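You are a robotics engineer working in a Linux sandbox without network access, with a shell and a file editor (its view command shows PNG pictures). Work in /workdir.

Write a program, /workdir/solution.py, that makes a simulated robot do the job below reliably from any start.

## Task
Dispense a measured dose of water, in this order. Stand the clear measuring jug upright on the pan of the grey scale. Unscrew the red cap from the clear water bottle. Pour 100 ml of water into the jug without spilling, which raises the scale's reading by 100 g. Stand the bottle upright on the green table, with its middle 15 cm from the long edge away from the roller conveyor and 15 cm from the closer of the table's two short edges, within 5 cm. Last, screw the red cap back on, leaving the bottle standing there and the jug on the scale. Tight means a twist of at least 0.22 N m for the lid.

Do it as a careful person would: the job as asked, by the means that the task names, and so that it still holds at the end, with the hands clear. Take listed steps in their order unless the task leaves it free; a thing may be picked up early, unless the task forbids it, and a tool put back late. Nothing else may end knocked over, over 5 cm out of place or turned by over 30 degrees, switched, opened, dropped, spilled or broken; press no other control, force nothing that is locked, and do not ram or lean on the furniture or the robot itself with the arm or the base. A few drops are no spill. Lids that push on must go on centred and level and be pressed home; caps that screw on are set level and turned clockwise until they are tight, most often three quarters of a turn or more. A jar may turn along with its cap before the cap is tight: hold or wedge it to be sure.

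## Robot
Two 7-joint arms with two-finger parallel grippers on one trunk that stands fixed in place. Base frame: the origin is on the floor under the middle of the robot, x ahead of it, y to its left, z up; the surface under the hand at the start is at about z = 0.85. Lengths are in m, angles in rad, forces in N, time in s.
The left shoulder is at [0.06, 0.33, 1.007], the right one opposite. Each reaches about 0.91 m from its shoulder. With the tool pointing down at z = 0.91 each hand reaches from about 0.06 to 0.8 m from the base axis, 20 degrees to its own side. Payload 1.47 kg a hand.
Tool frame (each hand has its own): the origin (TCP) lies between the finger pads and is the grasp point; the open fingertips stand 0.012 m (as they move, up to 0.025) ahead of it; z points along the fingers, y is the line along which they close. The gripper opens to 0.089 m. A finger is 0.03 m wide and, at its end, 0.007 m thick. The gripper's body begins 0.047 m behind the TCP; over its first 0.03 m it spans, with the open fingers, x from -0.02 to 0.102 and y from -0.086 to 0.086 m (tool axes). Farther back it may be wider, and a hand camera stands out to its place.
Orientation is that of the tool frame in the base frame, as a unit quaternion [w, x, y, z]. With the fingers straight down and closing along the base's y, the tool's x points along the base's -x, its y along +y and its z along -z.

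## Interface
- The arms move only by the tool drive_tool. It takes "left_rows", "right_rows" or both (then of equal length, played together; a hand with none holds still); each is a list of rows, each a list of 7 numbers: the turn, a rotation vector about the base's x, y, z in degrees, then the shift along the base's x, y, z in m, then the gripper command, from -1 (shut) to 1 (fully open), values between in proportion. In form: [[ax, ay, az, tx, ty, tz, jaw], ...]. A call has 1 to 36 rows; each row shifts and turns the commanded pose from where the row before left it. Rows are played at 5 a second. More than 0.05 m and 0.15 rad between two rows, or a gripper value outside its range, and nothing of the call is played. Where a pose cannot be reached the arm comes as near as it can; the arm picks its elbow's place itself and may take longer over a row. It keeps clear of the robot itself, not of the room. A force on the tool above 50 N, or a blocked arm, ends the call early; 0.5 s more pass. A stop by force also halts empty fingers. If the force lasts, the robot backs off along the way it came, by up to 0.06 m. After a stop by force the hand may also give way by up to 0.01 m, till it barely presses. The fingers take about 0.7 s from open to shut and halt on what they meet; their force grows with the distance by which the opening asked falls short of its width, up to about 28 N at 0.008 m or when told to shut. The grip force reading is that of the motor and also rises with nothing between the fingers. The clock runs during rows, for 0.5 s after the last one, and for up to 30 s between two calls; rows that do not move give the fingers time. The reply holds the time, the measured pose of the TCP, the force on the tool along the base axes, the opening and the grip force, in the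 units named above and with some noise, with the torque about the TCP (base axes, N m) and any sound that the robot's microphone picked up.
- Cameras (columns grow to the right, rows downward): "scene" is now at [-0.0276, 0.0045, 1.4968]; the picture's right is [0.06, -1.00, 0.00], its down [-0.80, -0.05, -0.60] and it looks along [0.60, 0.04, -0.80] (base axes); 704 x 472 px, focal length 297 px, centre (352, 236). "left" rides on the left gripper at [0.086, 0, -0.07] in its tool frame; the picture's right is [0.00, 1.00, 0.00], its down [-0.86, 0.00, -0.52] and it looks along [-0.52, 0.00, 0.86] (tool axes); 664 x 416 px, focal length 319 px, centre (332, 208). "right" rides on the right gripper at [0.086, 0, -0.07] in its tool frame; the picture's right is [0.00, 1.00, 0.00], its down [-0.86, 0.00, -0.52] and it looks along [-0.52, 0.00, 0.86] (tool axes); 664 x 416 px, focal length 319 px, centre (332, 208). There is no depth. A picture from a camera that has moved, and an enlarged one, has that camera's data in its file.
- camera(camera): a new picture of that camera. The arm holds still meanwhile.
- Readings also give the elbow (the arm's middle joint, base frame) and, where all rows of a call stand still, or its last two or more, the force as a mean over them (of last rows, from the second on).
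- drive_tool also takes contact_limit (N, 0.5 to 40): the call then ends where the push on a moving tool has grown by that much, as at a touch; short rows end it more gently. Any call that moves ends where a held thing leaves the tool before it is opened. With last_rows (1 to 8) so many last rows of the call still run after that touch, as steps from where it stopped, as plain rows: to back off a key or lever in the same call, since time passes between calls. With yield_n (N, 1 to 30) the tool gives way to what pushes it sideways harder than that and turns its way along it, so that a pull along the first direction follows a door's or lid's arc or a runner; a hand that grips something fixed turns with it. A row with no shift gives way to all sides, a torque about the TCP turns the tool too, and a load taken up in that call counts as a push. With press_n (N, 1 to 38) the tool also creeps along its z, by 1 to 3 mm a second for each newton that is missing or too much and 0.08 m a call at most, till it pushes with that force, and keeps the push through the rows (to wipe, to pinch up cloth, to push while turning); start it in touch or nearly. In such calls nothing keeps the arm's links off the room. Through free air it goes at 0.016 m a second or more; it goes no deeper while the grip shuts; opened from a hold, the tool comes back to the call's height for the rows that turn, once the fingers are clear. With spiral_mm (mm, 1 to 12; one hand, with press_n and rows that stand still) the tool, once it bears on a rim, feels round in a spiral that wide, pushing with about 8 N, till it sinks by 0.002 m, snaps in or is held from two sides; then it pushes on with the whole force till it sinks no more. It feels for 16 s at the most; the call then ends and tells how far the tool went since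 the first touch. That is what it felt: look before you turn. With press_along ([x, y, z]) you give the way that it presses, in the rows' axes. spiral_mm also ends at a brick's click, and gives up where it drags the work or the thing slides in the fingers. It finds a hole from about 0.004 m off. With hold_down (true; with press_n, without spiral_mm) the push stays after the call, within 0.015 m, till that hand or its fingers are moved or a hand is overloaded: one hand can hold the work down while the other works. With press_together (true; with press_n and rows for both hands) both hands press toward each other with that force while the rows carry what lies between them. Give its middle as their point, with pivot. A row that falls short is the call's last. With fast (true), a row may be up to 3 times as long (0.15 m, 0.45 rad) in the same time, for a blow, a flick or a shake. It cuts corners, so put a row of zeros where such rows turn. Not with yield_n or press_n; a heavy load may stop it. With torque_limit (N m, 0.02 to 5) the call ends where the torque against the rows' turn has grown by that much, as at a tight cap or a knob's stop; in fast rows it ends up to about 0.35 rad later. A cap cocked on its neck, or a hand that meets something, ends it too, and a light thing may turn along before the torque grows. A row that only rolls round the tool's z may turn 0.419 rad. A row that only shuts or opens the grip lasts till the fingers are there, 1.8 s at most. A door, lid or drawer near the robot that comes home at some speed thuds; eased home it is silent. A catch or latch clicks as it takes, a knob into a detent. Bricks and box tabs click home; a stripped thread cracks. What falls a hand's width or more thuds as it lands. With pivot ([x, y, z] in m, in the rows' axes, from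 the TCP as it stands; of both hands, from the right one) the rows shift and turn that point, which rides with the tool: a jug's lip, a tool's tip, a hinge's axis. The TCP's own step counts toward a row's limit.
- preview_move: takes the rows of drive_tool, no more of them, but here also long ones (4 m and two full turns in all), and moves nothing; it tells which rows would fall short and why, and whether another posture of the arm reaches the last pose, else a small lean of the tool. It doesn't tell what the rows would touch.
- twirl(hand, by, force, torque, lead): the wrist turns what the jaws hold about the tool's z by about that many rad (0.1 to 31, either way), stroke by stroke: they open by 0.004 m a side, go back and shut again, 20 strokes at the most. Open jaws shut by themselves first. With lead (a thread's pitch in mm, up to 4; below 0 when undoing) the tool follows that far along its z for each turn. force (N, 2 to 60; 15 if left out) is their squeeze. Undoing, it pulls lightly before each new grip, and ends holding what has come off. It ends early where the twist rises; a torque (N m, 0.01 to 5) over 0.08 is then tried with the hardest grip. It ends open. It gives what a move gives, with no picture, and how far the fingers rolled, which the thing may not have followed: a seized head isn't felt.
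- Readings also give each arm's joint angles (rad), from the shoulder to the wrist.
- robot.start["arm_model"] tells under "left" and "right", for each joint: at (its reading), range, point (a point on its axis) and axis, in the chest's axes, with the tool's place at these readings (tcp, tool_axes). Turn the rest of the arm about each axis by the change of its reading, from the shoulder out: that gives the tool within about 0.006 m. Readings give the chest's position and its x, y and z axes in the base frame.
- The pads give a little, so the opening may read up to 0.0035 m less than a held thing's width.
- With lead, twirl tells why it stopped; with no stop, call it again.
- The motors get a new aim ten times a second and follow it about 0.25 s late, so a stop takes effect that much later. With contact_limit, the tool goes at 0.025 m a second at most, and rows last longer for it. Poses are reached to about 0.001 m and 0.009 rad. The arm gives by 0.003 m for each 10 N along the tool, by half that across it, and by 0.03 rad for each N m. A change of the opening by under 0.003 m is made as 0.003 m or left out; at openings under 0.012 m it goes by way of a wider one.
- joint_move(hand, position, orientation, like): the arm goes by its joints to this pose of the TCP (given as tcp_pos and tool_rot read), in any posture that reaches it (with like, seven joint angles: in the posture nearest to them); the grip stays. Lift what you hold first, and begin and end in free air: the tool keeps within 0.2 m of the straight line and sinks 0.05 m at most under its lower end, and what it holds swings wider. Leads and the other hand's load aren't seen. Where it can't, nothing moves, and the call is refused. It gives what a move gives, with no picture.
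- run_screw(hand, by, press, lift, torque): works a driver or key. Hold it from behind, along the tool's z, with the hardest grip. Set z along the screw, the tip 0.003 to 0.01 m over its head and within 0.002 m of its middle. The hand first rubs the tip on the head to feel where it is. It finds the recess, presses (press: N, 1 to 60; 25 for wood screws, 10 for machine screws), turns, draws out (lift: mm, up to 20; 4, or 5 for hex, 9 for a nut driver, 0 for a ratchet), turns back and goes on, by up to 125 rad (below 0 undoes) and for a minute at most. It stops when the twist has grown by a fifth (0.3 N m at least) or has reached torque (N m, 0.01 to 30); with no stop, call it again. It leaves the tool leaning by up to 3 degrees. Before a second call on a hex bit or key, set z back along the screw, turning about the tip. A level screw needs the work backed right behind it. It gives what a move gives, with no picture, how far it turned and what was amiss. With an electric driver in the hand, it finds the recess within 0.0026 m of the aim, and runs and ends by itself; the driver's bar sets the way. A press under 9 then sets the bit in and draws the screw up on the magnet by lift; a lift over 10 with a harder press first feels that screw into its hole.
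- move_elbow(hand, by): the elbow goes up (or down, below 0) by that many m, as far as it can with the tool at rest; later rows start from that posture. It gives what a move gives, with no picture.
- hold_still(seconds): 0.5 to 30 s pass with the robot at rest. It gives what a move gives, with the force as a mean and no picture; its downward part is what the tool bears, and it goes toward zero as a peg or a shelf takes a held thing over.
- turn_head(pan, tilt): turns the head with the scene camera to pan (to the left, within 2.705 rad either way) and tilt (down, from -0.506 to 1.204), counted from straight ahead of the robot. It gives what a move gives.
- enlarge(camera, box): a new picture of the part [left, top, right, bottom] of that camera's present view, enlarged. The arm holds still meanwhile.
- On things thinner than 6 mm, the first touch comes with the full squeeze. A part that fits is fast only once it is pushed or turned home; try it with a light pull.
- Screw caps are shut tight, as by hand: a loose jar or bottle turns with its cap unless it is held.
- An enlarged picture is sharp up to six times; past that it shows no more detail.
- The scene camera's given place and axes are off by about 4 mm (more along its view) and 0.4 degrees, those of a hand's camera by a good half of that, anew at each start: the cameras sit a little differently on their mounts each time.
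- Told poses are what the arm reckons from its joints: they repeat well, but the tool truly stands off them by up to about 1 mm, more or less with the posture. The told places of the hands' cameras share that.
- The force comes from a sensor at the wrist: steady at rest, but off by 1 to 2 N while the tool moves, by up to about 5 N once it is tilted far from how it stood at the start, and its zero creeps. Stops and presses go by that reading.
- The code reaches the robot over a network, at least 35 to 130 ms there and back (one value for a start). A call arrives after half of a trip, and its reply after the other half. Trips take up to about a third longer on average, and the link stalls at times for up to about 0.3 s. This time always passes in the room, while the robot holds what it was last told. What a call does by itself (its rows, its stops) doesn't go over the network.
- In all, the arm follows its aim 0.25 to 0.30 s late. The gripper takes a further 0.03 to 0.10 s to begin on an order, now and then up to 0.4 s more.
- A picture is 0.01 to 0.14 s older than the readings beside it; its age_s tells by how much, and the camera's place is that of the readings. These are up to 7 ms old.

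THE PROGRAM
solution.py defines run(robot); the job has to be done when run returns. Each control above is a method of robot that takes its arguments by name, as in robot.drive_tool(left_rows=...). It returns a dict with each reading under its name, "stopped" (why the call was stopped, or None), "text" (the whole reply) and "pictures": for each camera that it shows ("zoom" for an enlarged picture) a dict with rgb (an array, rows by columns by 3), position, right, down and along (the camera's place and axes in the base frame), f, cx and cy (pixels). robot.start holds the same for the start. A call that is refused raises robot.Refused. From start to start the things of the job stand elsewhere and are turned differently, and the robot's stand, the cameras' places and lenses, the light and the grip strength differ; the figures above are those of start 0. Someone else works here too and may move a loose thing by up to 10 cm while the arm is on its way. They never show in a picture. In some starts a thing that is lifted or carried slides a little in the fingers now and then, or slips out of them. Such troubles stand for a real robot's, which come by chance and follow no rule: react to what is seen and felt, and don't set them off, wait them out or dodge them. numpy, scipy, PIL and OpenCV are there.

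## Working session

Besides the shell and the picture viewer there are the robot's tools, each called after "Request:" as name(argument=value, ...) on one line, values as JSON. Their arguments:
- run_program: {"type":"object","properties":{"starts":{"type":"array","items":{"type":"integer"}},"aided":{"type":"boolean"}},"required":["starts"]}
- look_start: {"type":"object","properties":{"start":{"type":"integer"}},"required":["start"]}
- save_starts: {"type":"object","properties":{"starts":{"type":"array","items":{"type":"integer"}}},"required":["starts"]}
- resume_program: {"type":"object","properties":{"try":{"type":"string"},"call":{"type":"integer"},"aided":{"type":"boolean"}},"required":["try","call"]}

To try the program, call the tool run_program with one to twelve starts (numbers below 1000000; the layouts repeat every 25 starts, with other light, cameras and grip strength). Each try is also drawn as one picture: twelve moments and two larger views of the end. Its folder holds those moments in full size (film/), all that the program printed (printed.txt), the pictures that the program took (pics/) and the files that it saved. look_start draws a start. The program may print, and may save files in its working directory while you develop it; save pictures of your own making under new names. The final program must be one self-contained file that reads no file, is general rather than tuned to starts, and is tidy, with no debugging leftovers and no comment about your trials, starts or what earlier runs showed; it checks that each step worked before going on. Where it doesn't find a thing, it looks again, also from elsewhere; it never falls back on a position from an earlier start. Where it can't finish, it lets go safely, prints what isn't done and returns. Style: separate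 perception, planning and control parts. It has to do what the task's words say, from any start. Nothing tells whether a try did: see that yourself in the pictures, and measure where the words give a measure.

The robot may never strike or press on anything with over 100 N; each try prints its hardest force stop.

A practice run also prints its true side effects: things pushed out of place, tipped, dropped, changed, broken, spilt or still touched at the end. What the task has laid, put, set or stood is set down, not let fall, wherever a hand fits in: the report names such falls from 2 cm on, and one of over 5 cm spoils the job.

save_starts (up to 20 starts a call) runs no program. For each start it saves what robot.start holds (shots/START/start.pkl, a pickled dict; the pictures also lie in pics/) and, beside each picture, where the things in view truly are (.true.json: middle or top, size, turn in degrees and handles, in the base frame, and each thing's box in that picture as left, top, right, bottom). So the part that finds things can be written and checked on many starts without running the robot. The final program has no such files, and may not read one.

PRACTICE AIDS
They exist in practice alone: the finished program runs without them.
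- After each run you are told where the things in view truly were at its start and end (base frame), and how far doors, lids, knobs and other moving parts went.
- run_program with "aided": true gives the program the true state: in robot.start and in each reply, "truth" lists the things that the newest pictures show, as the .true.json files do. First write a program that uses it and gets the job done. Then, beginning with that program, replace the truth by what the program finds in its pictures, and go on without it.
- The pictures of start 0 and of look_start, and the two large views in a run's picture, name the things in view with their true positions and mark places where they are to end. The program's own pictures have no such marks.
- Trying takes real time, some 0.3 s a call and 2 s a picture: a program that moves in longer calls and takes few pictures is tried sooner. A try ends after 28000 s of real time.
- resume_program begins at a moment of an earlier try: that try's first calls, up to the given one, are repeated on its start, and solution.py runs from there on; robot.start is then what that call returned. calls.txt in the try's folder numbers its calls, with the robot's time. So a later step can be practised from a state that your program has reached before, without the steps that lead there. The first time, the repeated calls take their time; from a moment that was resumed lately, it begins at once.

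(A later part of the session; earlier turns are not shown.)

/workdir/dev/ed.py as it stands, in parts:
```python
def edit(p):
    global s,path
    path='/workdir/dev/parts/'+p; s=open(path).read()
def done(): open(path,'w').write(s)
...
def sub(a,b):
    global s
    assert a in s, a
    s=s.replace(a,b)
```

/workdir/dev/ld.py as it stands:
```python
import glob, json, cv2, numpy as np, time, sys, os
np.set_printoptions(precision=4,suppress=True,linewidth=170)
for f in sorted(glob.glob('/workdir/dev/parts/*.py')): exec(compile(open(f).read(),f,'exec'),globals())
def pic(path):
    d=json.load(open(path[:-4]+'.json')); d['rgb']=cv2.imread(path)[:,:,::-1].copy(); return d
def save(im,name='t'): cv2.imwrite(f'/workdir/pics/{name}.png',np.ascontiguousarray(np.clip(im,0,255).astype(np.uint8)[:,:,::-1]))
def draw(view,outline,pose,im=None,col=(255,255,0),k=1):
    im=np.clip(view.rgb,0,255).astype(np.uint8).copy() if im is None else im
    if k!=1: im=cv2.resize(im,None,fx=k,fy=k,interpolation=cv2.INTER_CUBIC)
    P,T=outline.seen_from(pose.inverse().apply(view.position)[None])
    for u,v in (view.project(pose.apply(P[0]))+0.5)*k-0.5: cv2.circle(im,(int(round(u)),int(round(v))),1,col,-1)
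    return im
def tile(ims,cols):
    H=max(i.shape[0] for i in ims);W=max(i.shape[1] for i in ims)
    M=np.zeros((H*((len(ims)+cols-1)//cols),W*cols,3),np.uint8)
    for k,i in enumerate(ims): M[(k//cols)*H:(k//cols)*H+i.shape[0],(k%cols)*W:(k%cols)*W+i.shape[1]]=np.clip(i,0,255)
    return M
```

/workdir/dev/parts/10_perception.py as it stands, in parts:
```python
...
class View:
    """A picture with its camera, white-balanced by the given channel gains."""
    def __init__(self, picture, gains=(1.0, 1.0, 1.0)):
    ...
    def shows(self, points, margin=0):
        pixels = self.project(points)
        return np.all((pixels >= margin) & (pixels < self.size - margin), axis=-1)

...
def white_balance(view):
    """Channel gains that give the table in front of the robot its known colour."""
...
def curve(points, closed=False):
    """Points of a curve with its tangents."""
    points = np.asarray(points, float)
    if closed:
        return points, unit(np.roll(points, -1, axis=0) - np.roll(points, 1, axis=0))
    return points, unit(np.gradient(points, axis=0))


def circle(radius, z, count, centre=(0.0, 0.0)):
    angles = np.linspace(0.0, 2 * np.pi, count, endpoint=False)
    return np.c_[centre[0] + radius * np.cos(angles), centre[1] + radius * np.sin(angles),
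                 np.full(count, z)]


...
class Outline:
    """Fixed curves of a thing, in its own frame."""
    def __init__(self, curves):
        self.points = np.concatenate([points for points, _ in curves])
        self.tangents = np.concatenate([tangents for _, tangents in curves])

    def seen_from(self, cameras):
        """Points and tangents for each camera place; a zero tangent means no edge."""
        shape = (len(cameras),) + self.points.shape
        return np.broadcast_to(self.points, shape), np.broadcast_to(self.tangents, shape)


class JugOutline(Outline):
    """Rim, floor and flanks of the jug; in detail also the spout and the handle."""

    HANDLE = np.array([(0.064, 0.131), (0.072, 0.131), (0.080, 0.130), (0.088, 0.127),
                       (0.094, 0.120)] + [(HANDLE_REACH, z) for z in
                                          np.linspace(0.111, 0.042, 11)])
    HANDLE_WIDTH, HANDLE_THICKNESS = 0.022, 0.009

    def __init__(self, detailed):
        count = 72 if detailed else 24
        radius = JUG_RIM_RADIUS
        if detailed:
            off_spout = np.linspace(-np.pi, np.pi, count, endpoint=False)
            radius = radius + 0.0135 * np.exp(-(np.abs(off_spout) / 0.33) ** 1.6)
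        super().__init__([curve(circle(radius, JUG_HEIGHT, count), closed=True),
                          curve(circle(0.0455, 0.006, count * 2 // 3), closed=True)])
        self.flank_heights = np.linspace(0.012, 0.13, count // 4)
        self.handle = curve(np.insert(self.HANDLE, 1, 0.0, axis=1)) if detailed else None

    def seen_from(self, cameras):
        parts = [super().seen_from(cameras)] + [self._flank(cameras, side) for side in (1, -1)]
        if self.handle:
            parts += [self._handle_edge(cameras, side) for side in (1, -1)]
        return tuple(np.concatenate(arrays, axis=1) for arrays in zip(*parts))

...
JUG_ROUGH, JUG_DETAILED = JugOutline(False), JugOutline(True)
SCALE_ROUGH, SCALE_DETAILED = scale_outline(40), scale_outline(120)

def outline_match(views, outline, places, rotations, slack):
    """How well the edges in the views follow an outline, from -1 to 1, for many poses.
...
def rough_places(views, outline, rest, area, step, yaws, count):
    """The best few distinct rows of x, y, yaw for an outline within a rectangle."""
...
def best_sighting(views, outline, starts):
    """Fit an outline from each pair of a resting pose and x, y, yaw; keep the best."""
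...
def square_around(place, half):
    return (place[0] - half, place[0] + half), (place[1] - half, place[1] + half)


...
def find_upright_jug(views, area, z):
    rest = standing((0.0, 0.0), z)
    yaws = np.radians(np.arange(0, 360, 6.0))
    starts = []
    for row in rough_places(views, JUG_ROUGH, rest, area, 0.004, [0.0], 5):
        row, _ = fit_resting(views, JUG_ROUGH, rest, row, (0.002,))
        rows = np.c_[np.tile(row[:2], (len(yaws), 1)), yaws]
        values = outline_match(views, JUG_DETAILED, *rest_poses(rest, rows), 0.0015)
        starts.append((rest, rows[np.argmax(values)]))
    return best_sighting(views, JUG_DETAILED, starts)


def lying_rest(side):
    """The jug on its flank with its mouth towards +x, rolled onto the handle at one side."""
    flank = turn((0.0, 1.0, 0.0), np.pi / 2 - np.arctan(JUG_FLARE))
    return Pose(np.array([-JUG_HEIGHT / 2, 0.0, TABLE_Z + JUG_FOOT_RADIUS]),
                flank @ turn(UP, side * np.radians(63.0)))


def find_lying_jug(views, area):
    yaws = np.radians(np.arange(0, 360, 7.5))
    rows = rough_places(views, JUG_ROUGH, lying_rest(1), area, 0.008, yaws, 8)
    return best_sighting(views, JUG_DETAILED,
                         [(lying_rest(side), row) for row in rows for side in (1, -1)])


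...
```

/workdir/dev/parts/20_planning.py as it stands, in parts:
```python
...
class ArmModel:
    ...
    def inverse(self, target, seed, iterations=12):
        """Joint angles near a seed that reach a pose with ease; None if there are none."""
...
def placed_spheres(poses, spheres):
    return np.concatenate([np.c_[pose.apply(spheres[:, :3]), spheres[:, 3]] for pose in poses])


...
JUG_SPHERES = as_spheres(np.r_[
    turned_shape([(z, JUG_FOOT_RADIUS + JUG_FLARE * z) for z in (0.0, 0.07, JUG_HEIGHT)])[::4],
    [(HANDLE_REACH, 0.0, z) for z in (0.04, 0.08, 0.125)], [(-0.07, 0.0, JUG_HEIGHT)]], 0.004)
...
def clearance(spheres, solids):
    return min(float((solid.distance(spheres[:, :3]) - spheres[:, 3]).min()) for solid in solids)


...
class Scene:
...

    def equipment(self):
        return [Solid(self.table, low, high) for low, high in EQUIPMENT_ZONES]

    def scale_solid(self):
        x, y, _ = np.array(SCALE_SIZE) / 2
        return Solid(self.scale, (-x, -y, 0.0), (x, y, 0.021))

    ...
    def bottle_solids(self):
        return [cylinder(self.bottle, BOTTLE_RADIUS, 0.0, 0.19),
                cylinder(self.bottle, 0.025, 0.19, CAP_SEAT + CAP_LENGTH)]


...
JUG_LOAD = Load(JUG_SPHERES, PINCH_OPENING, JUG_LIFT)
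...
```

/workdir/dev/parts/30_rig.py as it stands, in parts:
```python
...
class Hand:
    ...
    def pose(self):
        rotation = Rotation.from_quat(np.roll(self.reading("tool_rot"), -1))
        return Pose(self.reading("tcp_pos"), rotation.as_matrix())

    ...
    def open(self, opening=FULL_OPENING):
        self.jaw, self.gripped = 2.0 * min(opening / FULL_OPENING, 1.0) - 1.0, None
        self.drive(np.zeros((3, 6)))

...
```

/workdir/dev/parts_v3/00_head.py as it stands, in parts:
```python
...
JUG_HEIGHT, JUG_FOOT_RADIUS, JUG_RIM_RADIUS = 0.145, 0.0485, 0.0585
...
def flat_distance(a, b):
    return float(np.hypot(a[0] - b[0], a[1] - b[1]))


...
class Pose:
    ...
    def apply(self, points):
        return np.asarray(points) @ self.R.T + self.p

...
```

Request:
run_program(starts=[109,125,126,127,128,129,130,131,132,133], aided=true)

```text
start 109: the program ran to its end; ended at 632 s after 404 calls; force stops 0; side effects: none; picture: runs/029_start109/film.png
truly, at the start (base frame, m): measuring jug middle [0.414, 0.248, 0.922], turned -140.0 degrees; kitchen scale pan top [0.65, 0.002, 0.868], turned 180.0 degrees; deionised water bottle middle [0.452, 0.013, 0.971], turned 45.0 degrees; deburring table top [0.45, 0.13, 0.85], turned 180.0 degrees; lid middle [0.452, 0.013, 1.085], turned 45.0 degrees; kitchen scale tare button middle [0.595, 0.106, 0.869], slid to -0.0 (shut 0.0, open 0.002); silver tube sample middle [0.491, 0.398, 0.87], turned -83.0 degrees; kitchen scale middle [0.65, 0.02, 0.859], turned 180.0 degrees
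truly, at the end (base frame, m): measuring jug middle [0.651, -0.003, 0.94], turned 178.0 degrees; kitchen scale pan top [0.65, 0.002, 0.868], turned 180.0 degrees; deionised water bottle middle [0.44, -0.2, 0.971], turned 69.0 degrees; deburring table top [0.45, 0.13, 0.85], turned 180.0 degrees; lid middle [0.44, -0.2, 1.086], turned -60.0 degrees
truly, parts that move: kitchen scale tare button slides from 0 (shut) to 2 (open) mm: -0 at the start, -0 to -0 on the way, -0 at the end; abrasive disc turns from 0 (shut) to 360 (open) degrees: 0 at the start, 0 to 0 on the way, 0 at the end; deburrer switch turns from 0 (shut) to 60 (open) degrees: 0 at the start, 0 to 0 on the way, 0 at the end
HOOK {'name': 'tiltslip', 'done': True}
Trying again: the bottle has slid too far in the fingers.
Poured 99 g.
All steps are done.

start 125: the program ran to its end; ended at 481 s after 311 calls; force stops 0; side effects: none; picture: runs/029_start125/film.png
truly, at the start (base frame, m): measuring jug middle [0.284, 0.101, 0.922], turned 89.0 degrees; kitchen scale pan top [0.6, -0.048, 0.868], turned 180.0 degrees; deionised water bottle middle [0.43, -0.115, 0.971], turned 109.0 degrees; deburring table top [0.4, 0.08, 0.85], turned -180.0 degrees; lid middle [0.43, -0.115, 1.085], turned 109.0 degrees; kitchen scale tare button middle [0.545, 0.056, 0.869], slid to -0.0 (shut 0.0, open 0.002); silver tube sample middle [0.441, 0.348, 0.87], turned -83.0 degrees; kitchen scale middle [0.6, -0.03, 0.859], turned 180.0 degrees
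truly, at the end (base frame, m): measuring jug middle [0.611, -0.037, 0.94], turned 36.0 degrees; kitchen scale pan top [0.6, -0.048, 0.868], turned 180.0 degrees; deionised water bottle middle [0.389, -0.247, 0.971], turned 98.0 degrees; deburring table top [0.4, 0.08, 0.85], turned -180.0 degrees; lid middle [0.389, -0.247, 1.086], turned -10.0 degrees; silver tube sample middle [0.441, 0.348, 0.87], turned -83.0 degrees; silver tube sample middle [0.48, 0.443, 0.87], turned -92.0 degrees
truly, parts that move: kitchen scale tare button slides from 0 (shut) to 2 (open) mm: -0 at the start, -0 to -0 on the way, -0 at the end; abrasive disc turns from 0 (shut) to 360 (open) degrees: 0 at the start, 0 to 0 on the way, 0 at the end
Poured 99 g.
All steps are done.

start 126: the program ran to its end; ended at 504 s after 325 calls; force stops 0; side effects: none; picture: runs/029_start126/film.png
truly, at the start (base frame, m): measuring jug middle [0.405, 0.214, 0.922], turned -88.0 degrees; kitchen scale pan top [0.65, 0.052, 0.868], turned 180.0 degrees; deionised water bottle middle [0.386, -0.193, 0.971], turned 4.0 degrees; deburring table top [0.45, 0.18, 0.85], turned -180.0 degrees; lid middle [0.386, -0.193, 1.085], turned 4.0 degrees; kitchen scale tare button middle [0.595, 0.156, 0.869], slid to -0.0 (shut 0.0, open 0.002); kitchen scale middle [0.65, 0.07, 0.859], turned 180.0 degrees
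truly, at the end (base frame, m): measuring jug middle [0.668, 0.049, 0.94], turned -33.0 degrees; kitchen scale pan top [0.65, 0.052, 0.868], turned 180.0 degrees; deionised water bottle middle [0.441, -0.146, 0.971], turned 14.0 degrees; deburring table top [0.45, 0.18, 0.85], turned -180.0 degrees; lid middle [0.441, -0.146, 1.086], turned -103.0 degrees
truly, parts that move: kitchen scale tare button slides from 0 (shut) to 2 (open) mm: -0 at the start, -0 to -0 on the way, -0 at the end; abrasive disc turns from 0 (shut) to 360 (open) degrees: 0 at the start, 0 to 0 on the way, 0 at the end; deburrer switch turns from 0 (shut) to 60 (open) degrees: 0 at the start, 0 to 0 on the way, 0 at the end
Poured 99 g.
All steps are done.

start 127: the program ran to its end; ended at 506 s after 335 calls; force stops 0; side effects: none; picture: runs/029_start127/film.png
truly, at the start (base frame, m): measuring jug middle [0.405, 0.158, 0.922], turned 120.0 degrees; kitchen scale pan top [0.65, -0.048, 0.868], turned 180.0 degrees; deionised water bottle middle [0.457, -0.281, 0.971], turned 160.0 degrees; deburring table top [0.45, 0.08, 0.85], turned 180.0 degrees; lid middle [0.457, -0.281, 1.085], turned 160.0 degrees; kitchen scale tare button middle [0.595, 0.056, 0.869], slid to -0.0 (shut 0.0, open 0.002); kitchen scale middle [0.65, -0.03, 0.859], turned 180.0 degrees
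truly, at the end (base frame, m): measuring jug middle [0.642, -0.042, 0.94], turned 159.0 degrees; kitchen scale pan top [0.65, -0.048, 0.868], turned 180.0 degrees; deionised water bottle middle [0.448, -0.244, 0.971], turned 161.0 degrees; deburring table top [0.45, 0.08, 0.85], turned 180.0 degrees; lid middle [0.448, -0.244, 1.086], turned 45.0 degrees
truly, parts that move: kitchen scale tare button slides from 0 (shut) to 2 (open) mm: -0 at the start, -0 to -0 on the way, -0 at the end; abrasive disc turns from 0 (shut) to 360 (open) degrees: 0 at the start, 0 to 0 on the way, 0 at the end; deburrer switch turns from 0 (shut) to 60 (open) degrees: 0 at the start, 0 to 0 on the way, 0 at the end
Poured 100 g.
All steps are done.

start 128: the program ran to its end; ended at 60 s after 44 calls; force stops 0; side effects: none; picture: runs/029_start128/film.png
truly, at the start (base frame, m): measuring jug middle [0.497, 0.176, 0.898], turned 137.0 degrees; kitchen scale pan top [0.65, 0.002, 0.868], turned 180.0 degrees; deionised water bottle middle [0.441, -0.013, 0.971], turned -136.0 degrees; deburring table top [0.45, 0.13, 0.85], turned 180.0 degrees; lid middle [0.441, -0.013, 1.085], turned -136.0 degrees
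truly, at the end (base frame, m): measuring jug middle [0.497, 0.176, 0.898], turned 137.0 degrees; kitchen scale pan top [0.65, 0.002, 0.868], turned 180.0 degrees; deionised water bottle middle [0.441, -0.013, 0.971], turned -136.0 degrees; deburring table top [0.45, 0.13, 0.85], turned 180.0 degrees
Stopped: the jug is nowhere to be seen. Not done: find the things; stand the jug on the scale; unscrew the cap; pour the water; stand the bottle in its place; screw the cap on; clear the hands.

start 129: the program ran to its end; ended at 529 s after 310 calls; force stops 0; side effects: none; picture: runs/029_start129/film.png
truly, at the start (base frame, m): measuring jug middle [0.423, 0.158, 0.922], turned -60.0 degrees; kitchen scale pan top [0.7, 0.002, 0.868], turned 180.0 degrees; deionised water bottle middle [0.491, -0.1, 0.971], turned 99.0 degrees; deburring table top [0.5, 0.13, 0.85], turned -180.0 degrees; lid middle [0.491, -0.1, 1.085], turned 99.0 degrees
truly, at the end (base frame, m): measuring jug middle [0.713, -0.006, 0.94], turned -44.0 degrees; kitchen scale pan top [0.7, 0.002, 0.868], turned -180.0 degrees; deionised water bottle middle [0.49, -0.194, 0.971], turned 85.0 degrees; deburring table top [0.5, 0.13, 0.85], turned -180.0 degrees; lid middle [0.49, -0.194, 1.086], turned -6.0 degrees
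truly, parts that move: kitchen scale tare button slides from 0 (shut) to 2 (open) mm: -0 at the start, -0 to -0 on the way, -0 at the end; abrasive disc turns from 0 (shut) to 360 (open) degrees: 0 at the start, 0 to 0 on the way, 0 at the end; deburrer switch turns from 0 (shut) to 60 (open) degrees: 0 at the start, 0 to 0 on the way, 0 at the end
Poured 99 g.
All steps are done.

start 130: the program ran to its end; ended at 491 s after 313 calls; force stops 0; side effects: none; picture: runs/029_start130/film.png
truly, at the start (base frame, m): measuring jug middle [0.38, 0.174, 0.922], turned 24.0 degrees; kitchen scale pan top [0.65, 0.002, 0.868], turned 180.0 degrees; deionised water bottle middle [0.458, -0.206, 0.971], turned 74.0 degrees; deburring table top [0.45, 0.13, 0.85], turned -180.0 degrees; lid middle [0.458, -0.206, 1.085], turned 74.0 degrees
truly, at the end (base frame, m): measuring jug middle [0.679, 0.014, 0.94], turned 8.0 degrees; kitchen scale pan top [0.65, 0.002, 0.868], turned 180.0 degrees; deionised water bottle middle [0.441, -0.201, 0.971], turned 74.0 degrees; deburring table top [0.45, 0.13, 0.85], turned -180.0 degrees; lid middle [0.441, -0.201, 1.086], turned -31.0 degrees
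truly, parts that move: kitchen scale tare button slides from 0 (shut) to 2 (open) mm: -0 at the start, -0 to -0 on the way, -0 at the end; abrasive disc turns from 0 (shut) to 360 (open) degrees: 0 at the start, 0 to 0 on the way, 0 at the end
Poured 99 g.
All steps are done.

start 131: the program ran to its end; ended at 492 s after 322 calls; force stops 0; side effects: none; picture: runs/029_start131/film.png
truly, at the start (base frame, m): measuring jug middle [0.451, 0.164, 0.922], turned -12.0 degrees; kitchen scale pan top [0.65, 0.052, 0.868], turned 180.0 degrees; deionised water bottle middle [0.48, -0.088, 0.971], turned -25.0 degrees; deburring table top [0.45, 0.18, 0.85], turned 180.0 degrees; lid middle [0.48, -0.088, 1.085], turned -25.0 degrees
truly, at the end (base frame, m): measuring jug middle [0.66, 0.035, 0.94], turned -18.0 degrees; kitchen scale pan top [0.65, 0.052, 0.868], turned 180.0 degrees; deionised water bottle middle [0.437, -0.162, 0.971], turned -38.0 degrees; deburring table top [0.45, 0.18, 0.85], turned 180.0 degrees; lid middle [0.437, -0.162, 1.086], turned -137.0 degrees
truly, parts that move: kitchen scale tare button slides from 0 (shut) to 2 (open) mm: -0 at the start, -0 to -0 on the way, -0 at the end; abrasive disc turns from 0 (shut) to 360 (open) degrees: 0 at the start, 0 to 0 on the way, 0 at the end
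Poured 100 g.
All steps are done.

start 132: the program ran to its end; ended at 503 s after 306 calls; force stops 0; side effects: none; picture: runs/029_start132/film.png
truly, at the start (base frame, m): measuring jug middle [0.582, 0.245, 0.922], turned -95.0 degrees; kitchen scale pan top [0.65, 0.002, 0.868], turned 180.0 degrees; deionised water bottle middle [0.474, -0.086, 0.971], turned 178.0 degrees; deburring table top [0.45, 0.13, 0.85], turned 180.0 degrees; lid middle [0.474, -0.086, 1.085], turned 178.0 degrees; silver tube sample middle [0.491, 0.398, 0.87], turned -83.0 degrees; kitchen scale tare button middle [0.595, 0.106, 0.869], slid to -0.0 (shut 0.0, open 0.002)
truly, at the end (base frame, m): measuring jug middle [0.656, -0.022, 0.94], turned -51.0 degrees; kitchen scale pan top [0.65, 0.002, 0.868], turned 180.0 degrees; deionised water bottle middle [0.431, -0.211, 0.971], turned 168.0 degrees; deburring table top [0.45, 0.13, 0.85], turned 180.0 degrees; lid middle [0.431, -0.211, 1.086], turned 67.0 degrees
truly, parts that move: kitchen scale tare button slides from 0 (shut) to 2 (open) mm: -0 at the start, -0 to -0 on the way, -0 at the end; abrasive disc turns from 0 (shut) to 360 (open) degrees: 0 at the start, 0 to 0 on the way, 0 at the end; deburrer switch turns from 0 (shut) to 60 (open) degrees: 0 at the start, 0 to 0 on the way, 0 at the end
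Poured 99 g.
All steps are done.

start 133: the program ran to its end; ended at 485 s after 298 calls; force stops 0; side effects: none; picture: runs/029_start133/film.png
truly, at the start (base frame, m): measuring jug middle [0.385, 0.074, 0.922], turned 89.0 degrees; kitchen scale pan top [0.6, 0.002, 0.868], turned 180.0 degrees; deionised water bottle middle [0.449, -0.227, 0.971], turned 60.0 degrees; deburring table top [0.4, 0.13, 0.85], turned 180.0 degrees; lid middle [0.449, -0.227, 1.085], turned 60.0 degrees; kitchen scale tare button middle [0.545, 0.106, 0.869], slid to -0.0 (shut 0.0, open 0.002); kitchen scale middle [0.6, 0.02, 0.859], turned 180.0 degrees; silver tube sample middle [0.84, -0.085, 0.958], turned 180.0 degrees
truly, at the end (base frame, m): measuring jug middle [0.603, 0.013, 0.94], turned 41.0 degrees; kitchen scale pan top [0.6, 0.002, 0.868], turned 180.0 degrees; deionised water bottle middle [0.386, -0.204, 0.971], turned 47.0 degrees; deburring table top [0.4, 0.13, 0.85], turned 180.0 degrees; lid middle [0.386, -0.204, 1.086], turned -65.0 degrees; silver tube sample middle [0.441, 0.398, 0.87], turned -83.0 degrees; silver tube sample middle [0.48, 0.493, 0.87], turned -92.0 degrees
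truly, parts that move: kitchen scale tare button slides from 0 (shut) to 2 (open) mm: -0 at the start, -0 to -0 on the way, -0 at the end; abrasive disc turns from 0 (shut) to 360 (open) degrees: 0 at the start, 0 to 0 on the way, 0 at the end; deburrer switch turns from 0 (shut) to 60 (open) degrees: 0 at the start, 0 to 0 on the way, 0 at the end
Poured 99 g.
All steps are done.
```

```bash
cd /workdir; grep -v "truth\|joint_move\|hold_still" runs/029_start128/log.txt | cut -c1-150 | head -70; ls runs/029_start128/pics | grep png | tr '\n' ' '
```

```text
== survey
5 t=13.2 turn_head pan=0.0 tilt=0.85
6 t=None camera camera=scene
7 t=None camera camera=scene
    find_table -> P([ 0.2942 -0.3505  0.85  ] z[0. 0. 1.] yaw 0 tilt 0)
8 t=None camera camera=scene
    find_scale -> S(P([0.6556 0.0224 0.85  ] z[0. 0. 1.] yaw 89 tilt 0) q=0.65)
9 t=None enlarge camera=scene box=[299, 165, 390, 255]
    find_scale -> S(P([0.6549 0.0228 0.85  ] z[0. 0. 1.] yaw 90 tilt 0) q=0.74)
10 t=None camera camera=scene
    find_bottle -> [ 0.4463 -0.0093  0.85  ]
11 t=None enlarge camera=scene box=[187, 130, 367, 310]
    find_upright_jug -> S(P([ 0.5618 -0.0123  0.85  ] z[0. 0. 1.] yaw -149 tilt 0) q=0.29)
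    find_lying_jug -> S(P([0.5613 0.2226 0.8985] z[-0.7  -0.71  0.07] yaw 137 tilt 86) q=0.46)
12 t=None enlarge camera=scene box=[235, 180, 341, 286]
    find_lying_jug -> S(P([0.5632 0.2215 0.8985] z[-0.71 -0.7   0.07] yaw 136 tilt 86) q=0.46)
13 t=None enlarge camera=scene box=[319, 130, 499, 310]
    find_upright_jug -> S(P([ 0.6438 -0.3697  0.85  ] z[0. 0. 1.] yaw 19 tilt 0) q=0.33)
    find_lying_jug -> S(P([ 0.725  -0.3106  0.8985] z[-0.52 -0.85  0.07] yaw 151 tilt 86) q=0.35)
14 t=None enlarge camera=scene box=[427, 144, 520, 237]
    find_lying_jug -> S(P([ 0.7393 -0.3184  0.8985] z[-0.51 -0.86  0.07] yaw 151 tilt 86) q=0.28)
15 t=22.3 turn_head pan=0.3 tilt=0.85
16 t=None camera camera=scene
17 t=None enlarge camera=scene box=[263, 124, 438, 299]
    find_upright_jug -> S(P([0.7965 0.2979 0.85  ] z[0. 0. 1.] yaw -55 tilt 0) q=0.27)
    find_lying_jug -> S(P([0.5609 0.2237 0.8985] z[-0.7  -0.71  0.07] yaw 138 tilt 86) q=0.46)
18 t=None enlarge camera=scene box=[306, 175, 410, 279]
    find_lying_jug -> S(P([0.5615 0.224  0.8985] z[-0.69 -0.72  0.07] yaw 138 tilt 86) q=0.46)
19 t=None enlarge camera=scene box=[389, 145, 580, 337]
    find_upright_jug -> S(P([ 0.6428 -0.3586  0.85  ] z[0. 0. 1.] yaw -68 tilt 0) q=0.34)
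    find_lying_jug -> S(P([ 0.7344 -0.3049  0.8985] z[-0.53 -0.85  0.07] yaw 150 tilt 86) q=0.33)
20 t=None enlarge camera=scene box=[513, 176, 621, 285]
    find_upright_jug -> S(P([ 0.6421 -0.3585  0.85  ] z[0. 0. 1.] yaw 19 tilt 0) q=0.29)
21 t=29.1 turn_head pan=-0.3 tilt=0.85
22 t=None camera camera=scene
23 t=None enlarge camera=scene box=[102, 148, 296, 342]
    find_upright_jug -> S(P([ 0.6016 -0.0064  0.85  ] z[0. 0. 1.] yaw -123 tilt 0) q=0.30)
    find_lying_jug -> S(P([0.5607 0.222  0.8985] z[-0.7  -0.71  0.07] yaw 138 tilt 86) q=0.45)
24 t=None enlarge camera=scene box=[158, 200, 271, 313]
    find_lying_jug -> S(P([0.562  0.2215 0.8985] z[-0.7  -0.71  0.07] yaw 138 tilt 86) q=0.46)
25 t=None enlarge camera=scene box=[248, 127, 425, 304]
    find_upright_jug -> S(P([ 0.6445 -0.3851  0.85  ] z[0. 0. 1.] yaw -64 tilt 0) q=0.37)
    find_lying_jug -> S(P([ 0.7339 -0.3278  0.8985] z[-0.49 -0.87  0.07] yaw 152 tilt 86) q=0.37)
26 t=None enlarge camera=scene box=[354, 132, 445, 223]
    find_upright_jug -> S(P([ 0.6401 -0.3829  0.85  ] z[0. 0. 1.] yaw 12 tilt 0) q=0.32)
29 t=None enlarge camera=left box=[93, 93, 370, 371]
    find_upright_jug -> S(P([0.767  0.2835 0.85  ] z[0. 0. 1.] yaw -103 tilt 0) q=0.32)
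    find_lying_jug -> S(P([ 0.6081 -0.0187  0.8985] z[0.04 1.   0.07] yaw 176 tilt 86) q=0.48)
30 t=None enlarge camera=left box=[228, 104, 376, 252]
    find_lying_jug -> S(P([ 0.6095 -0.0193  0.8985] z[0.02 1.   0.07] yaw 177 tilt 86) q=0.42)
31 t=None enlarge camera=left box=[285, 31, 542, 288]
    find_upright_jug -> S(P([0.7907 0.0339 0.85  ] z[0. 0. 1.] yaw 43 tilt 0) q=0.35)
    find_lying_jug -> S(P([ 0.6091 -0.0188  0.8985] z[0.03 1.   0.07] yaw 176 tilt 86) q=0.46)
32 t=None enlarge camera=left box=[228, 104, 376, 252]
    find_lying_jug -> S(P([ 0.6094 -0.0191  0.8985] z[0.02 1.   0.07] yaw 177 tilt 86) q=0.43)
37 t=None enlarge camera=right box=[100, 26, 354, 280]
    find_upright_jug -> S(P([0.7894 0.007  0.85  ] z[0. 0. 1.] yaw -37 tilt 0) q=0.37)
    find_lying_jug -> S(P([0.6461 0.0526 0.8985] z[ 0.02 -1.    0.07] yaw -177 tilt 86) q=0.40)
38 t=None enlarge camera=right box=[279, 85, 423, 230]
    find_lying_jug -> S(P([0.6491 0.0514 0.8985] z[-0.01 -1.    0.07] yaw -179 tilt 86) q=0.35)
39 t=None enlarge camera=right box=[268, 85, 543, 360]
    find_upright_jug -> S(P([0.4602 0.0107 0.85  ] z[0. 0. 1.] yaw 52 tilt 0) q=0.37)
    find_lying_jug -> S(P([0.6509 0.0508 0.8985] z[-0.05 -1.    0.07] yaw 179 tilt 86) q=0.41)
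40 t=None enlarge camera=right box=[279, 86, 424, 230]
    find_lying_jug -> S(P([0.6509 0.0511 0.8985] z[-0.04 -1.    0.07] yaw 180 tilt 86) q=0.36)
== exception in survey JobError('the jug is nowhere to be seen')
== put_all_down
== free_hands
43 t=58.5 drive_tool right_rows=3 | [0.2803, -0.4601, 1.2702] q[-0.0, -0.5, -0.3, 1.6, -0.1, 2.1, 1.3] F[0.1, 0.1, 0.0] T[-0.02, 0.02, 0.0] w0.0888
== withdraw
000_left.png 000_right.png 000_scene.png 008_scene.png 009_scene.png 010_scene.png 011_zoom.png 012_scene.png 013_zoom.png 014_zoom.png 015_zoom.png 016_zoom.png 019_scene.png 020_zoom.png 021_zoom.png 022_zoom.png 023_zoom.png 026_scene.png 027_zoom.png 028_zoom.png 029_zoom.png 030_zoom.png 034_zoom.png 035_zoom.png 036_zoom.png 037_zoom.png 044_zoom.png 045_zoom.png 046_zoom.png 047_zoom.png 
```

```bash
cd /workdir; cat > dev/t34.py <<'EOF'
exec(open('/workdir/dev/ld.py').read())
d='/workdir/runs/029_start128/pics/'
g=white_balance(View(pic(d+'000_scene.png')))
v=View(pic(d+'014_zoom.png'),g); print(v.size)
s=find_lying_jug([v],square_around((0.5,0.17),0.03)); print(s.quality)
v2=View(pic(d+'034_zoom.png'),g)
a=v.rgb; a=(a-a.mean())*1.8+128
ims=[a,draw(v,JUG_DETAILED,s.pose),v2.rgb]
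ims=[cv2.resize(np.float32(i),(620,620)) for i in ims]
save(tile(ims,3))
EOF
python dev/t34.py; grep -h "find_lying_jug" runs/0*_start{3,103}/log.txt | cut -c1-120 | head -20
```

```text
[704 472]
0.4590071737766266
    find_lying_jug -> S(P([0.5674 0.2188 0.8985] yaw 137 tilt 86) q=0.55)
    find_lying_jug -> S(P([0.5672 0.2195 0.8985] yaw 137 tilt 86) q=0.59)
    find_lying_jug -> S(P([0.525  0.2739 0.8985] yaw -14 tilt 86) q=0.15)
    find_lying_jug -> S(P([0.5672 0.2195 0.8985] yaw 137 tilt 86) q=0.58)
    find_lying_jug -> S(P([0.5223 0.2733 0.8985] yaw -9 tilt 86) q=0.14)
    find_lying_jug -> S(P([0.5673 0.2195 0.8985] yaw 137 tilt 86) q=0.59)
    find_lying_jug -> S(P([0.5225 0.274  0.8985] yaw -13 tilt 86) q=0.14)
    find_lying_jug -> S(P([0.5671 0.2195 0.8985] yaw 137 tilt 86) q=0.59)
    find_lying_jug -> S(P([0.46   0.2146 0.8985] yaw -102 tilt 86) q=0.10)
    find_lying_jug -> S(P([0.5671 0.2195 0.8985] yaw 137 tilt 86) q=0.58)
    find_lying_jug -> S(P([0.4603 0.2152 0.8985] yaw -103 tilt 86) q=0.10)
    find_lying_jug -> S(P([0.5673 0.2192 0.8985] yaw 137 tilt 86) q=0.59)
    find_lying_jug -> S(P([0.5673 0.2188 0.8985] z[-0.71 -0.7   0.07] yaw 137 tilt 86) q=0.55)
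    find_lying_jug -> S(P([0.5672 0.2195 0.8985] z[-0.7  -0.71  0.07] yaw 137 tilt 86) q=0.58)
    find_lying_jug -> S(P([0.5568 0.2241 0.8985] z[-0.68 -0.73  0.07] yaw 139 tilt 86) q=0.34)
    find_lying_jug -> S(P([0.3787 0.1515 0.8985] z[0.96 0.27 0.07] yaw -72 tilt 86) q=0.43)
    find_lying_jug -> S(P([0.5586 0.2244 0.8985] z[-0.7  -0.71  0.07] yaw 137 tilt 86) q=0.52)
    find_lying_jug -> S(P([0.5578 0.2257 0.8985] z[-0.69 -0.72  0.07] yaw 138 tilt 86) q=0.52)
    find_lying_jug -> S(P([0.5602 0.2271 0.8985] z[-0.67 -0.74  0.07] yaw 139 tilt 86) q=0.36)
    find_lying_jug -> S(P([0.5586 0.2244 0.8985] z[-0.7  -0.71  0.07] yaw 137 tilt 86) q=0.52)
```

View /workdir/pics/t.png

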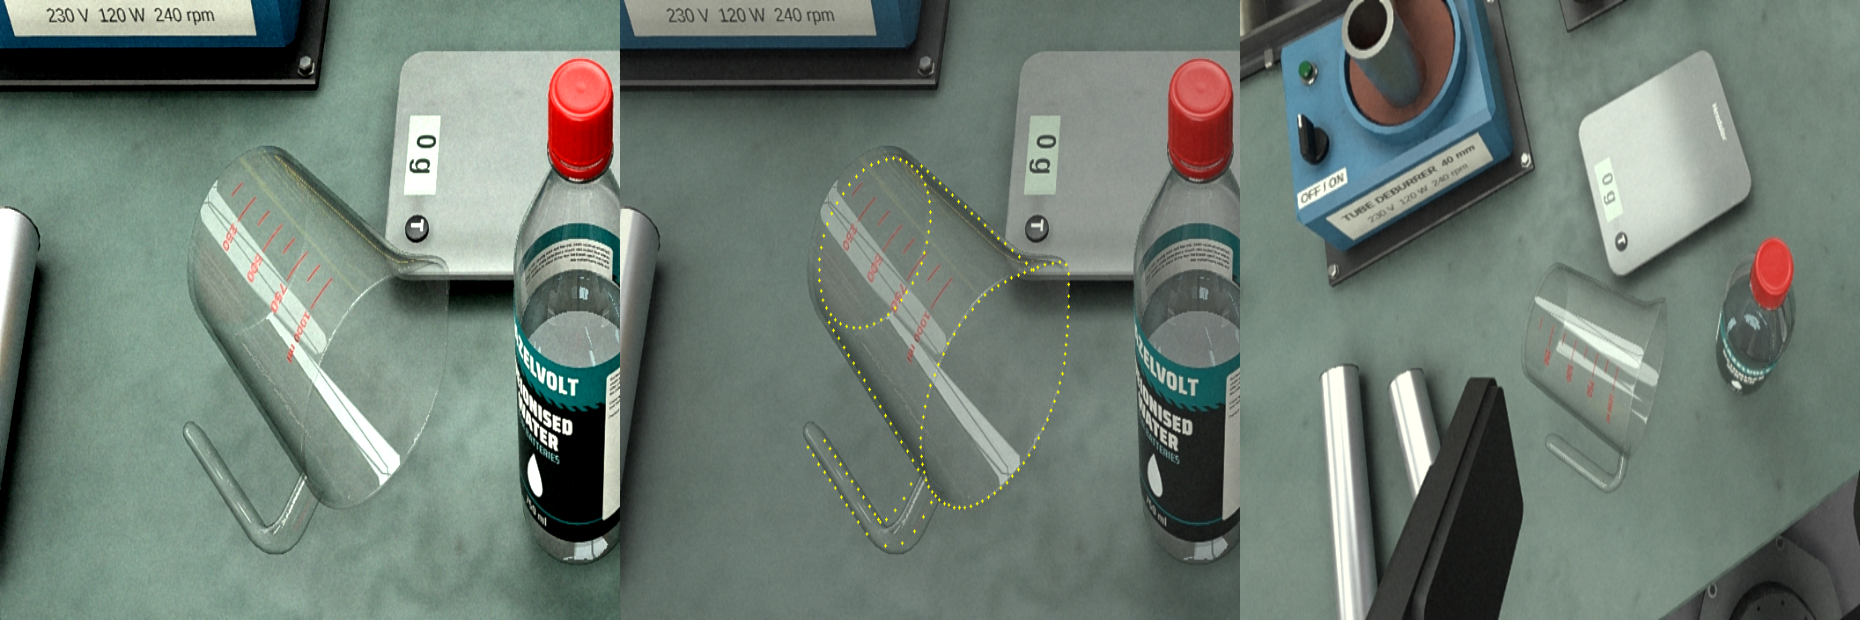

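```bash
cd /workdir; ls -d runs/*_start{3,28,53,78,103,128} 2>/dev/null; cat > dev/t35.py <<'EOF'
exec(open('/workdir/dev/ld.py').read())
V=[]
for d,fs in (('029_start128',['014','021','028','034']),('023_start103',None),('011_start3',['008'])):
    d='/workdir/runs/'+d+'/pics/'
    g=white_balance(View(pic(d+'000_scene.png')))
    for f in ([d+f+'_zoom.png' for f in fs] if fs else sorted(glob.glob(d+'*.png'))[3:16]):
        v=View(pic(f),g)
        if not v.shows(np.array([0.5,0.17,0.9])) or v.size[0]<100: continue
        s=find_lying_jug([v],square_around((0.5,0.17),0.03)); print(f[14:],round(s.quality,2),s.pose.p,int(v.f))
        if s.quality>0.3 and flat_distance(s.pose.p,(0.563,0.222))<0.012: V.append((v,s.pose))
import pickle; pickle.dump([(v.__dict__,p.p,p.R) for v,p in V],open('/tmp/ly.pkl','wb'))
for z in (0,0.002,0.004,0.006,0.008,0.01):
    print(z,[ '%.2f'%np.mean([outline_match([v],Outline([curve(circle(r,z,48),closed=True)]),p.p[None],p.R[None],0.0007)[0] for v,p in V]) for r in np.arange(0.043,0.052,0.001)])
o=JUG_DETAILED
for v,p in V:
    P,T=o.seen_from(p.inverse().apply(v.position)[None]); out=[]
    for a,b in ((0,72),(72,120),(120,156),(156,188)):
        out.append('%.2f'%outline_match([v],Outline([(P[0,a:b],T[0,a:b])]),p.p[None],p.R[None],0.0007)[0])
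    print(int(v.f),out)
EOF
python dev/t35.py
```

```text
runs/004_start3
runs/011_start3
runs/015_start3
runs/019_start3
runs/021_start103
runs/023_start103
runs/029_start128
029_start128/pics/014_zoom.png 0.46 [0.5633 0.2215 0.8985] 1338
029_start128/pics/021_zoom.png 0.46 [0.5615 0.224  0.8985] 1363
029_start128/pics/028_zoom.png 0.46 [0.5619 0.2216 0.8985] 1255
029_start128/pics/034_zoom.png 0.44 [0.5595 0.2174 0.8985] 478
023_start103/pics/008_scene.png 0.41 [0.5583 0.2249 0.8985] 330
023_start103/pics/009_scene.png 0.41 [0.5587 0.2245 0.8985] 330
023_start103/pics/010_scene.png 0.42 [0.5587 0.2247 0.8985] 330
023_start103/pics/011_zoom.png 0.26 [0.5613 0.2238 0.8985] 1559
023_start103/pics/012_scene.png 0.41 [0.5583 0.2249 0.8985] 330
023_start103/pics/013_zoom.png 0.52 [0.5587 0.2244 0.8985] 783
023_start103/pics/014_zoom.png 0.52 [0.5578 0.2258 0.8985] 1332
023_start103/pics/019_zoom.png 0.49 [0.5595 0.2241 0.8985] 1053
023_start103/pics/023_left.png 0.37 [0.5617 0.225  0.8985] 319
023_start103/pics/029_left.png 0.38 [0.5657 0.2246 0.8985] 319
023_start103/pics/030_zoom.png 0.31 [0.5559 0.2273 0.8985] 1344
023_start103/pics/055_zoom.png 0.14 [0.4496 0.074  0.8985] 1559
023_start103/pics/063_zoom.png 0.16 [0.5238 0.1791 0.8985] 1559
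011_start3/pics/008_zoom.png 0.59 [0.5672 0.2193 0.8985] 1343
0 ['0.10', '0.13', '0.17', '0.20', '0.24', '0.28', '0.32', '0.34', '0.31']
0.002 ['0.10', '0.15', '0.19', '0.23', '0.25', '0.27', '0.28', '0.29', '0.29']
0.004 ['0.12', '0.16', '0.20', '0.23', '0.24', '0.23', '0.22', '0.21', '0.22']
0.006 ['0.14', '0.17', '0.19', '0.20', '0.19', '0.17', '0.16', '0.15', '0.15']
0.008 ['0.14', '0.14', '0.15', '0.14', '0.13', '0.12', '0.11', '0.12', '0.12']
0.01 ['0.10', '0.10', '0.10', '0.09', '0.09', '0.08', '0.08', '0.08', '0.09']
1338 ['0.48', '0.15', '0.74', '0.57']
1363 ['0.46', '0.16', '0.69', '0.63']
1255 ['0.48', '0.16', '0.71', '0.58']
478 ['0.38', '0.18', '0.73', '0.62']
330 ['0.24', '0.17', '0.87', '0.64']
330 ['0.23', '0.18', '0.87', '0.66']
330 ['0.24', '0.18', '0.87', '0.65']
330 ['0.23', '0.19', '0.87', '0.66']
783 ['0.48', '0.18', '0.84', '0.78']
1332 ['0.55', '0.21', '0.74', '0.69']
1053 ['0.51', '0.17', '0.78', '0.59']
319 ['0.27', '0.18', '0.56', '0.64']
319 ['0.26', '0.40', '0.57', '0.40']
1344 ['0.17', '0.28', '0.21', '0.76']
1343 ['0.63', '0.15', '0.85', '0.84']
```

```bash
cd /workdir; cat > /tmp/e.py <<'EOF'
exec(open('/workdir/dev/ed.py').read())
edit('10_perception.py')
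sub('''    """Rim, floor and flanks of the jug; in detail also the spout and the handle."""
''','''    """Rim, floor and flanks of the jug; in detail also the spout and the handle.

    The floor shows clearly only while the jug stands; of one that lies, the foot's edge does.
    """
''')
sub('''    def __init__(self, detailed):
''','''    def __init__(self, detailed, lying=False):
''')
sub('''        super().__init__([curve(circle(radius, JUG_HEIGHT, count), closed=True),
                          curve(circle(0.0455, 0.006, count * 2 // 3), closed=True)])
''','''        floor = circle(0.0495, 0.0, count // 3) if lying else circle(0.0455, 0.006, count * 2 // 3)
        super().__init__([curve(circle(radius, JUG_HEIGHT, count), closed=True),
                          curve(floor, closed=True)])
''')
sub('''SCALE_ROUGH, SCALE''','''LYING_ROUGH, LYING_DETAILED = JugOutline(False, lying=True), JugOutline(True, lying=True)
SCALE_ROUGH, SCALE''')
sub('rough_places(views, JUG_ROUGH, lying_rest(1)','rough_places(views, LYING_ROUGH, lying_rest(1)')
sub('''    return best_sighting(views, JUG_DETAILED,
                         [(lying_rest''','''    return best_sighting(views, LYING_DETAILED,
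                         [(lying_rest''')
sub('''    return best_sighting(views, JUG_DETAILED, starts)
''','''    return best_sighting(views, JUG_DETAILED, starts)
''')
i=s.rindex('best_sighting(views, JUG_DETAILED, starts)')
s=s[:i]+'best_sighting(views, JUG_DETAILED if jug.tilt < 0.5 else LYING_DETAILED, starts)\n'
done()
edit('20_planning.py')
sub('''    def equipment(self):
''','''    def has_room_for_jug(self, pose):
        """Whether the jug can be there: over the table, and not within another thing."""
        solids = [self.scale_solid()] + self.bottle_solids()
        return (self.table.inverse().apply(pose.apply(JUG_LOAD.middle))[:2].min() > 0.0
                and clearance(placed_spheres([pose], JUG_SPHERES), solids) > -0.013)

    def equipment(self):
''')
done()
EOF
python /tmp/e.py; cat > dev/t36.py <<'EOF'
exec(open('/workdir/dev/ld.py').read())
d='/workdir/runs/029_start128/pics/'
g=white_balance(View(pic(d+'000_scene.png')))
front,back,right,left=0.284,0.844,-0.36,0.45
for k,f in enumerate(['013','015','020','022','027','029','034','036','044','046']):
    y=(left-0.24,right+0.2)[k%2]; v=[View(pic(d+f+'_zoom.png'),g)]; area=((front, back), (y - 0.24, y + 0.24))
    s=find_lying_jug(v,area); print(f,round(s.quality,2),s.pose.p)
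for f in ['014','021','028']:
    s=find_lying_jug([View(pic(d+f+'_zoom.png'),g)],square_around((0.5,0.17),0.03)); print(f,round(s.quality,2),s.pose.p)
EOF
python dev/t36.py; grep -h -A1 "enlarge camera=scene" runs/02[4-9]_*/log.txt | grep "find_upright_jug" | sed 's/.*q=//; s/)//' | sort | uniq -c | awk '{printf "%s:%s ",$2,$1}'; echo;  grep -h -A1 "enlarge camera=right" runs/02[4-9]_*/log.txt | grep "find_upright_jug" | sed 's/.*q=//; s/)//' | sort | uniq -c | awk '{printf "%s:%s ",$2,$1}'; echo; grep -h -A1 "camera camera=\(left\|right\)" runs/02[4-9]_*/log.txt | grep "find_upright_jug" | sed 's/.*q=//; s/)//' | sort | uniq -c | awk '{printf "%s:%s ",$2,$1}'; echo; grep -h "find_scale" runs/02[4-9]_*/log.txt | sed 's/.*q=//; s/)//' | sort | uniq -c | awk '{printf "%s:%s ",$2,$1}'
```

```text
013 0.53 [0.5615 0.2224 0.8985]
015 0.36 [ 0.7323 -0.3161  0.8985]
020 0.54 [0.561  0.2233 0.8985]
022 0.35 [ 0.7431 -0.312   0.8985]
027 0.52 [0.561  0.2214 0.8985]
029 0.41 [ 0.7174 -0.3166  0.8985]
034 0.54 [ 0.61   -0.0185  0.8985]
036 0.52 [ 0.6096 -0.0189  0.8985]
044 0.47 [0.652  0.0511 0.8985]
046 0.48 [0.6513 0.0507 0.8985]
014 0.53 [0.5626 0.2219 0.8985]
021 0.53 [0.5615 0.2239 0.8985]
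028 0.53 [0.5616 0.2217 0.8985]
0.17:1 0.21:1 0.27:1 0.29:2 0.30:1 0.32:1 0.33:1 0.34:1 0.37:1 0.44:1 0.51:3 0.52:3 0.53:1 0.55:2 0.56:3 0.57:1 0.58:2 0.59:1 0.60:4 0.61:4 0.62:7 0.63:5 0.64:7 0.65:5 0.66:4 0.67:4 0.68:12 0.69:7 0.70:8 0.71:5 0.72:9 0.73:5 0.74:6 0.75:5 0.76:7 0.77:2 0.78:5 0.79:6 0.80:3 0.81:4 0.82:9 0.83:5 0.85:7 0.86:3 0.88:1 
0.37:2 0.57:2 0.59:1 0.61:4 0.62:4 0.63:5 0.64:4 0.65:1 0.66:6 0.67:5 0.68:2 0.69:5 0.70:3 0.71:6 0.72:4 0.73:6 0.75:4 0.76:5 0.77:7 0.78:3 
0.09:1 0.15:1 0.17:1 0.43:2 0.44:2 0.48:1 0.49:1 0.52:1 0.53:1 0.54:1 0.56:1 0.58:1 0.60:1 0.61:5 0.65:3 0.67:2 0.68:2 0.69:2 0.70:5 0.71:3 0.72:3 0.73:2 0.79:2 
0.58:1 0.61:1 0.64:3 0.65:5 0.66:4 0.67:10 0.68:5 0.69:3 0.70:3 0.71:9 0.72:13 0.73:10 0.74:10 0.75:9 0.76:14 0.77:24 0.78:17 0.79:15 0.80:16 0.81:8 0.82:7 0.83:18 0.84:19 0.85:6 0.86:5 0.87:4 0.88:6 0.89:1 
```

```bash
cd /workdir; grep -B1 -A3 "find_upright_jug.*q=0\.\(4[0-9]\|5[0-3]\)" runs/02[4-9]_*/log.txt | grep -v "truth\|drive_tool\|hold_still\|^--" | cut -c6-170 | head -70
```

```text
024_start116/log.txt-19 t=None camera camera=right
024_start116/log.txt:    find_upright_jug -> S(P([0.3824 0.0536 0.85  ] z[0. 0. 1.] yaw -164 tilt 0) q=0.48)
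024_start117/log.txt-19 t=None camera camera=right
024_start117/log.txt:    find_upright_jug -> S(P([0.3606 0.0938 0.85  ] z[0. 0. 1.] yaw -159 tilt 0) q=0.43)
024_start120/log.txt-19 t=None camera camera=right
024_start120/log.txt:    find_upright_jug -> S(P([0.412  0.1277 0.85  ] z[0. 0. 1.] yaw 28 tilt 0) q=0.53)
026_start108/log.txt-43 t=None enlarge camera=scene box=[270, 178, 392, 300]
026_start108/log.txt:    find_upright_jug -> S(P([0.4187 0.0423 0.8892] z[0. 0. 1.] yaw 74 tilt 0) q=0.44)
026_start108/log.txt-    find_upright_jug -> S(P([0.45   0.0479 0.85  ] z[0. 0. 1.] yaw 77 tilt 0) q=0.70)
026_start108/log.txt-== place_jug
026_start108/log.txt-== pinch_jug
026_start109/log.txt-69 t=None enlarge camera=scene box=[294, 126, 406, 238]
026_start109/log.txt:    find_upright_jug -> S(P([0.6556 0.008  0.868 ] z[0. 0. 1.] yaw -172 tilt 0) q=0.52)
026_start109/log.txt-== open_bottle
026_start109/log.txt-== hold_bottle
026_start109/log.txt-70 t=None enlarge camera=scene box=[268, 120, 420, 272]
026_start110/log.txt-19 t=None camera camera=left
026_start110/log.txt:    find_upright_jug -> S(P([0.5116 0.2244 0.85  ] z[0. 0. 1.] yaw 0 tilt 0) q=0.44)
026_start110/log.txt-41 t=None camera camera=left
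026_start110/log.txt:    find_upright_jug -> S(P([0.517  0.2232 0.85  ] z[0. 0. 1.] yaw 5 tilt 0) q=0.43)
027_start109/log.txt-54 t=None enlarge camera=scene box=[295, 127, 406, 239]
027_start109/log.txt:    find_upright_jug -> S(P([0.6507 0.0028 0.868 ] z[0. 0. 1.] yaw 179 tilt 0) q=0.51)
027_start109/log.txt-== open_bottle
027_start109/log.txt-== hold_bottle
027_start109/log.txt-55 t=None enlarge camera=scene box=[268, 120, 420, 272]
027_start110/log.txt-19 t=None camera camera=left
027_start110/log.txt:    find_upright_jug -> S(P([0.5114 0.2244 0.85  ] z[0. 0. 1.] yaw 0 tilt 0) q=0.44)
027_start22/log.txt-19 t=None camera camera=left
027_start22/log.txt:    find_upright_jug -> S(P([0.5618 0.2408 0.85  ] z[0. 0. 1.] yaw 41 tilt 0) q=0.52)
028_start109/log.txt-52 t=None enlarge camera=scene box=[295, 126, 407, 238]
028_start109/log.txt:    find_upright_jug -> S(P([0.6534 0.0006 0.868 ] z[0. 0. 1.] yaw 177 tilt 0) q=0.51)
028_start109/log.txt-== open_bottle
028_start109/log.txt-== hold_bottle
028_start109/log.txt-53 t=None enlarge camera=scene box=[268, 120, 420, 272]
028_start109/log.txt-204 t=None enlarge camera=scene box=[296, 126, 407, 237]
028_start109/log.txt:    find_upright_jug -> S(P([ 0.654  -0.0002  0.868 ] z[0. 0. 1.] yaw 163 tilt 0) q=0.53)
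028_start109/log.txt-== pour
028_start109/log.txt-== place_jug
028_start109/log.txt-== open_bottle
029_start109/log.txt-54 t=None enlarge camera=scene box=[294, 127, 406, 239]
029_start109/log.txt:    find_upright_jug -> S(P([ 0.6635 -0.006   0.868 ] z[0. 0. 1.] yaw 179 tilt 0) q=0.51)
029_start109/log.txt-== open_bottle
029_start109/log.txt-== hold_bottle
029_start109/log.txt-55 t=None enlarge camera=scene box=[268, 120, 420, 272]
029_start126/log.txt-52 t=None enlarge camera=scene box=[286, 144, 379, 237]
029_start126/log.txt:    find_upright_jug -> S(P([0.6583 0.0629 0.868 ] z[0. 0. 1.] yaw -31 tilt 0) q=0.52)
029_start126/log.txt-== open_bottle
029_start126/log.txt-== hold_bottle
029_start126/log.txt-53 t=None enlarge camera=scene box=[374, 155, 510, 291]
029_start126/log.txt-325 t=None enlarge camera=scene box=[287, 143, 380, 236]
029_start126/log.txt:    find_upright_jug -> S(P([0.6598 0.0631 0.868 ] z[0. 0. 1.] yaw -31 tilt 0) q=0.52)
029_start126/log.txt-== place_jug
029_start129/log.txt-19 t=None camera camera=left
029_start129/log.txt:    find_upright_jug -> S(P([0.4178 0.175  0.85  ] z[0. 0. 1.] yaw -48 tilt 0) q=0.49)
```

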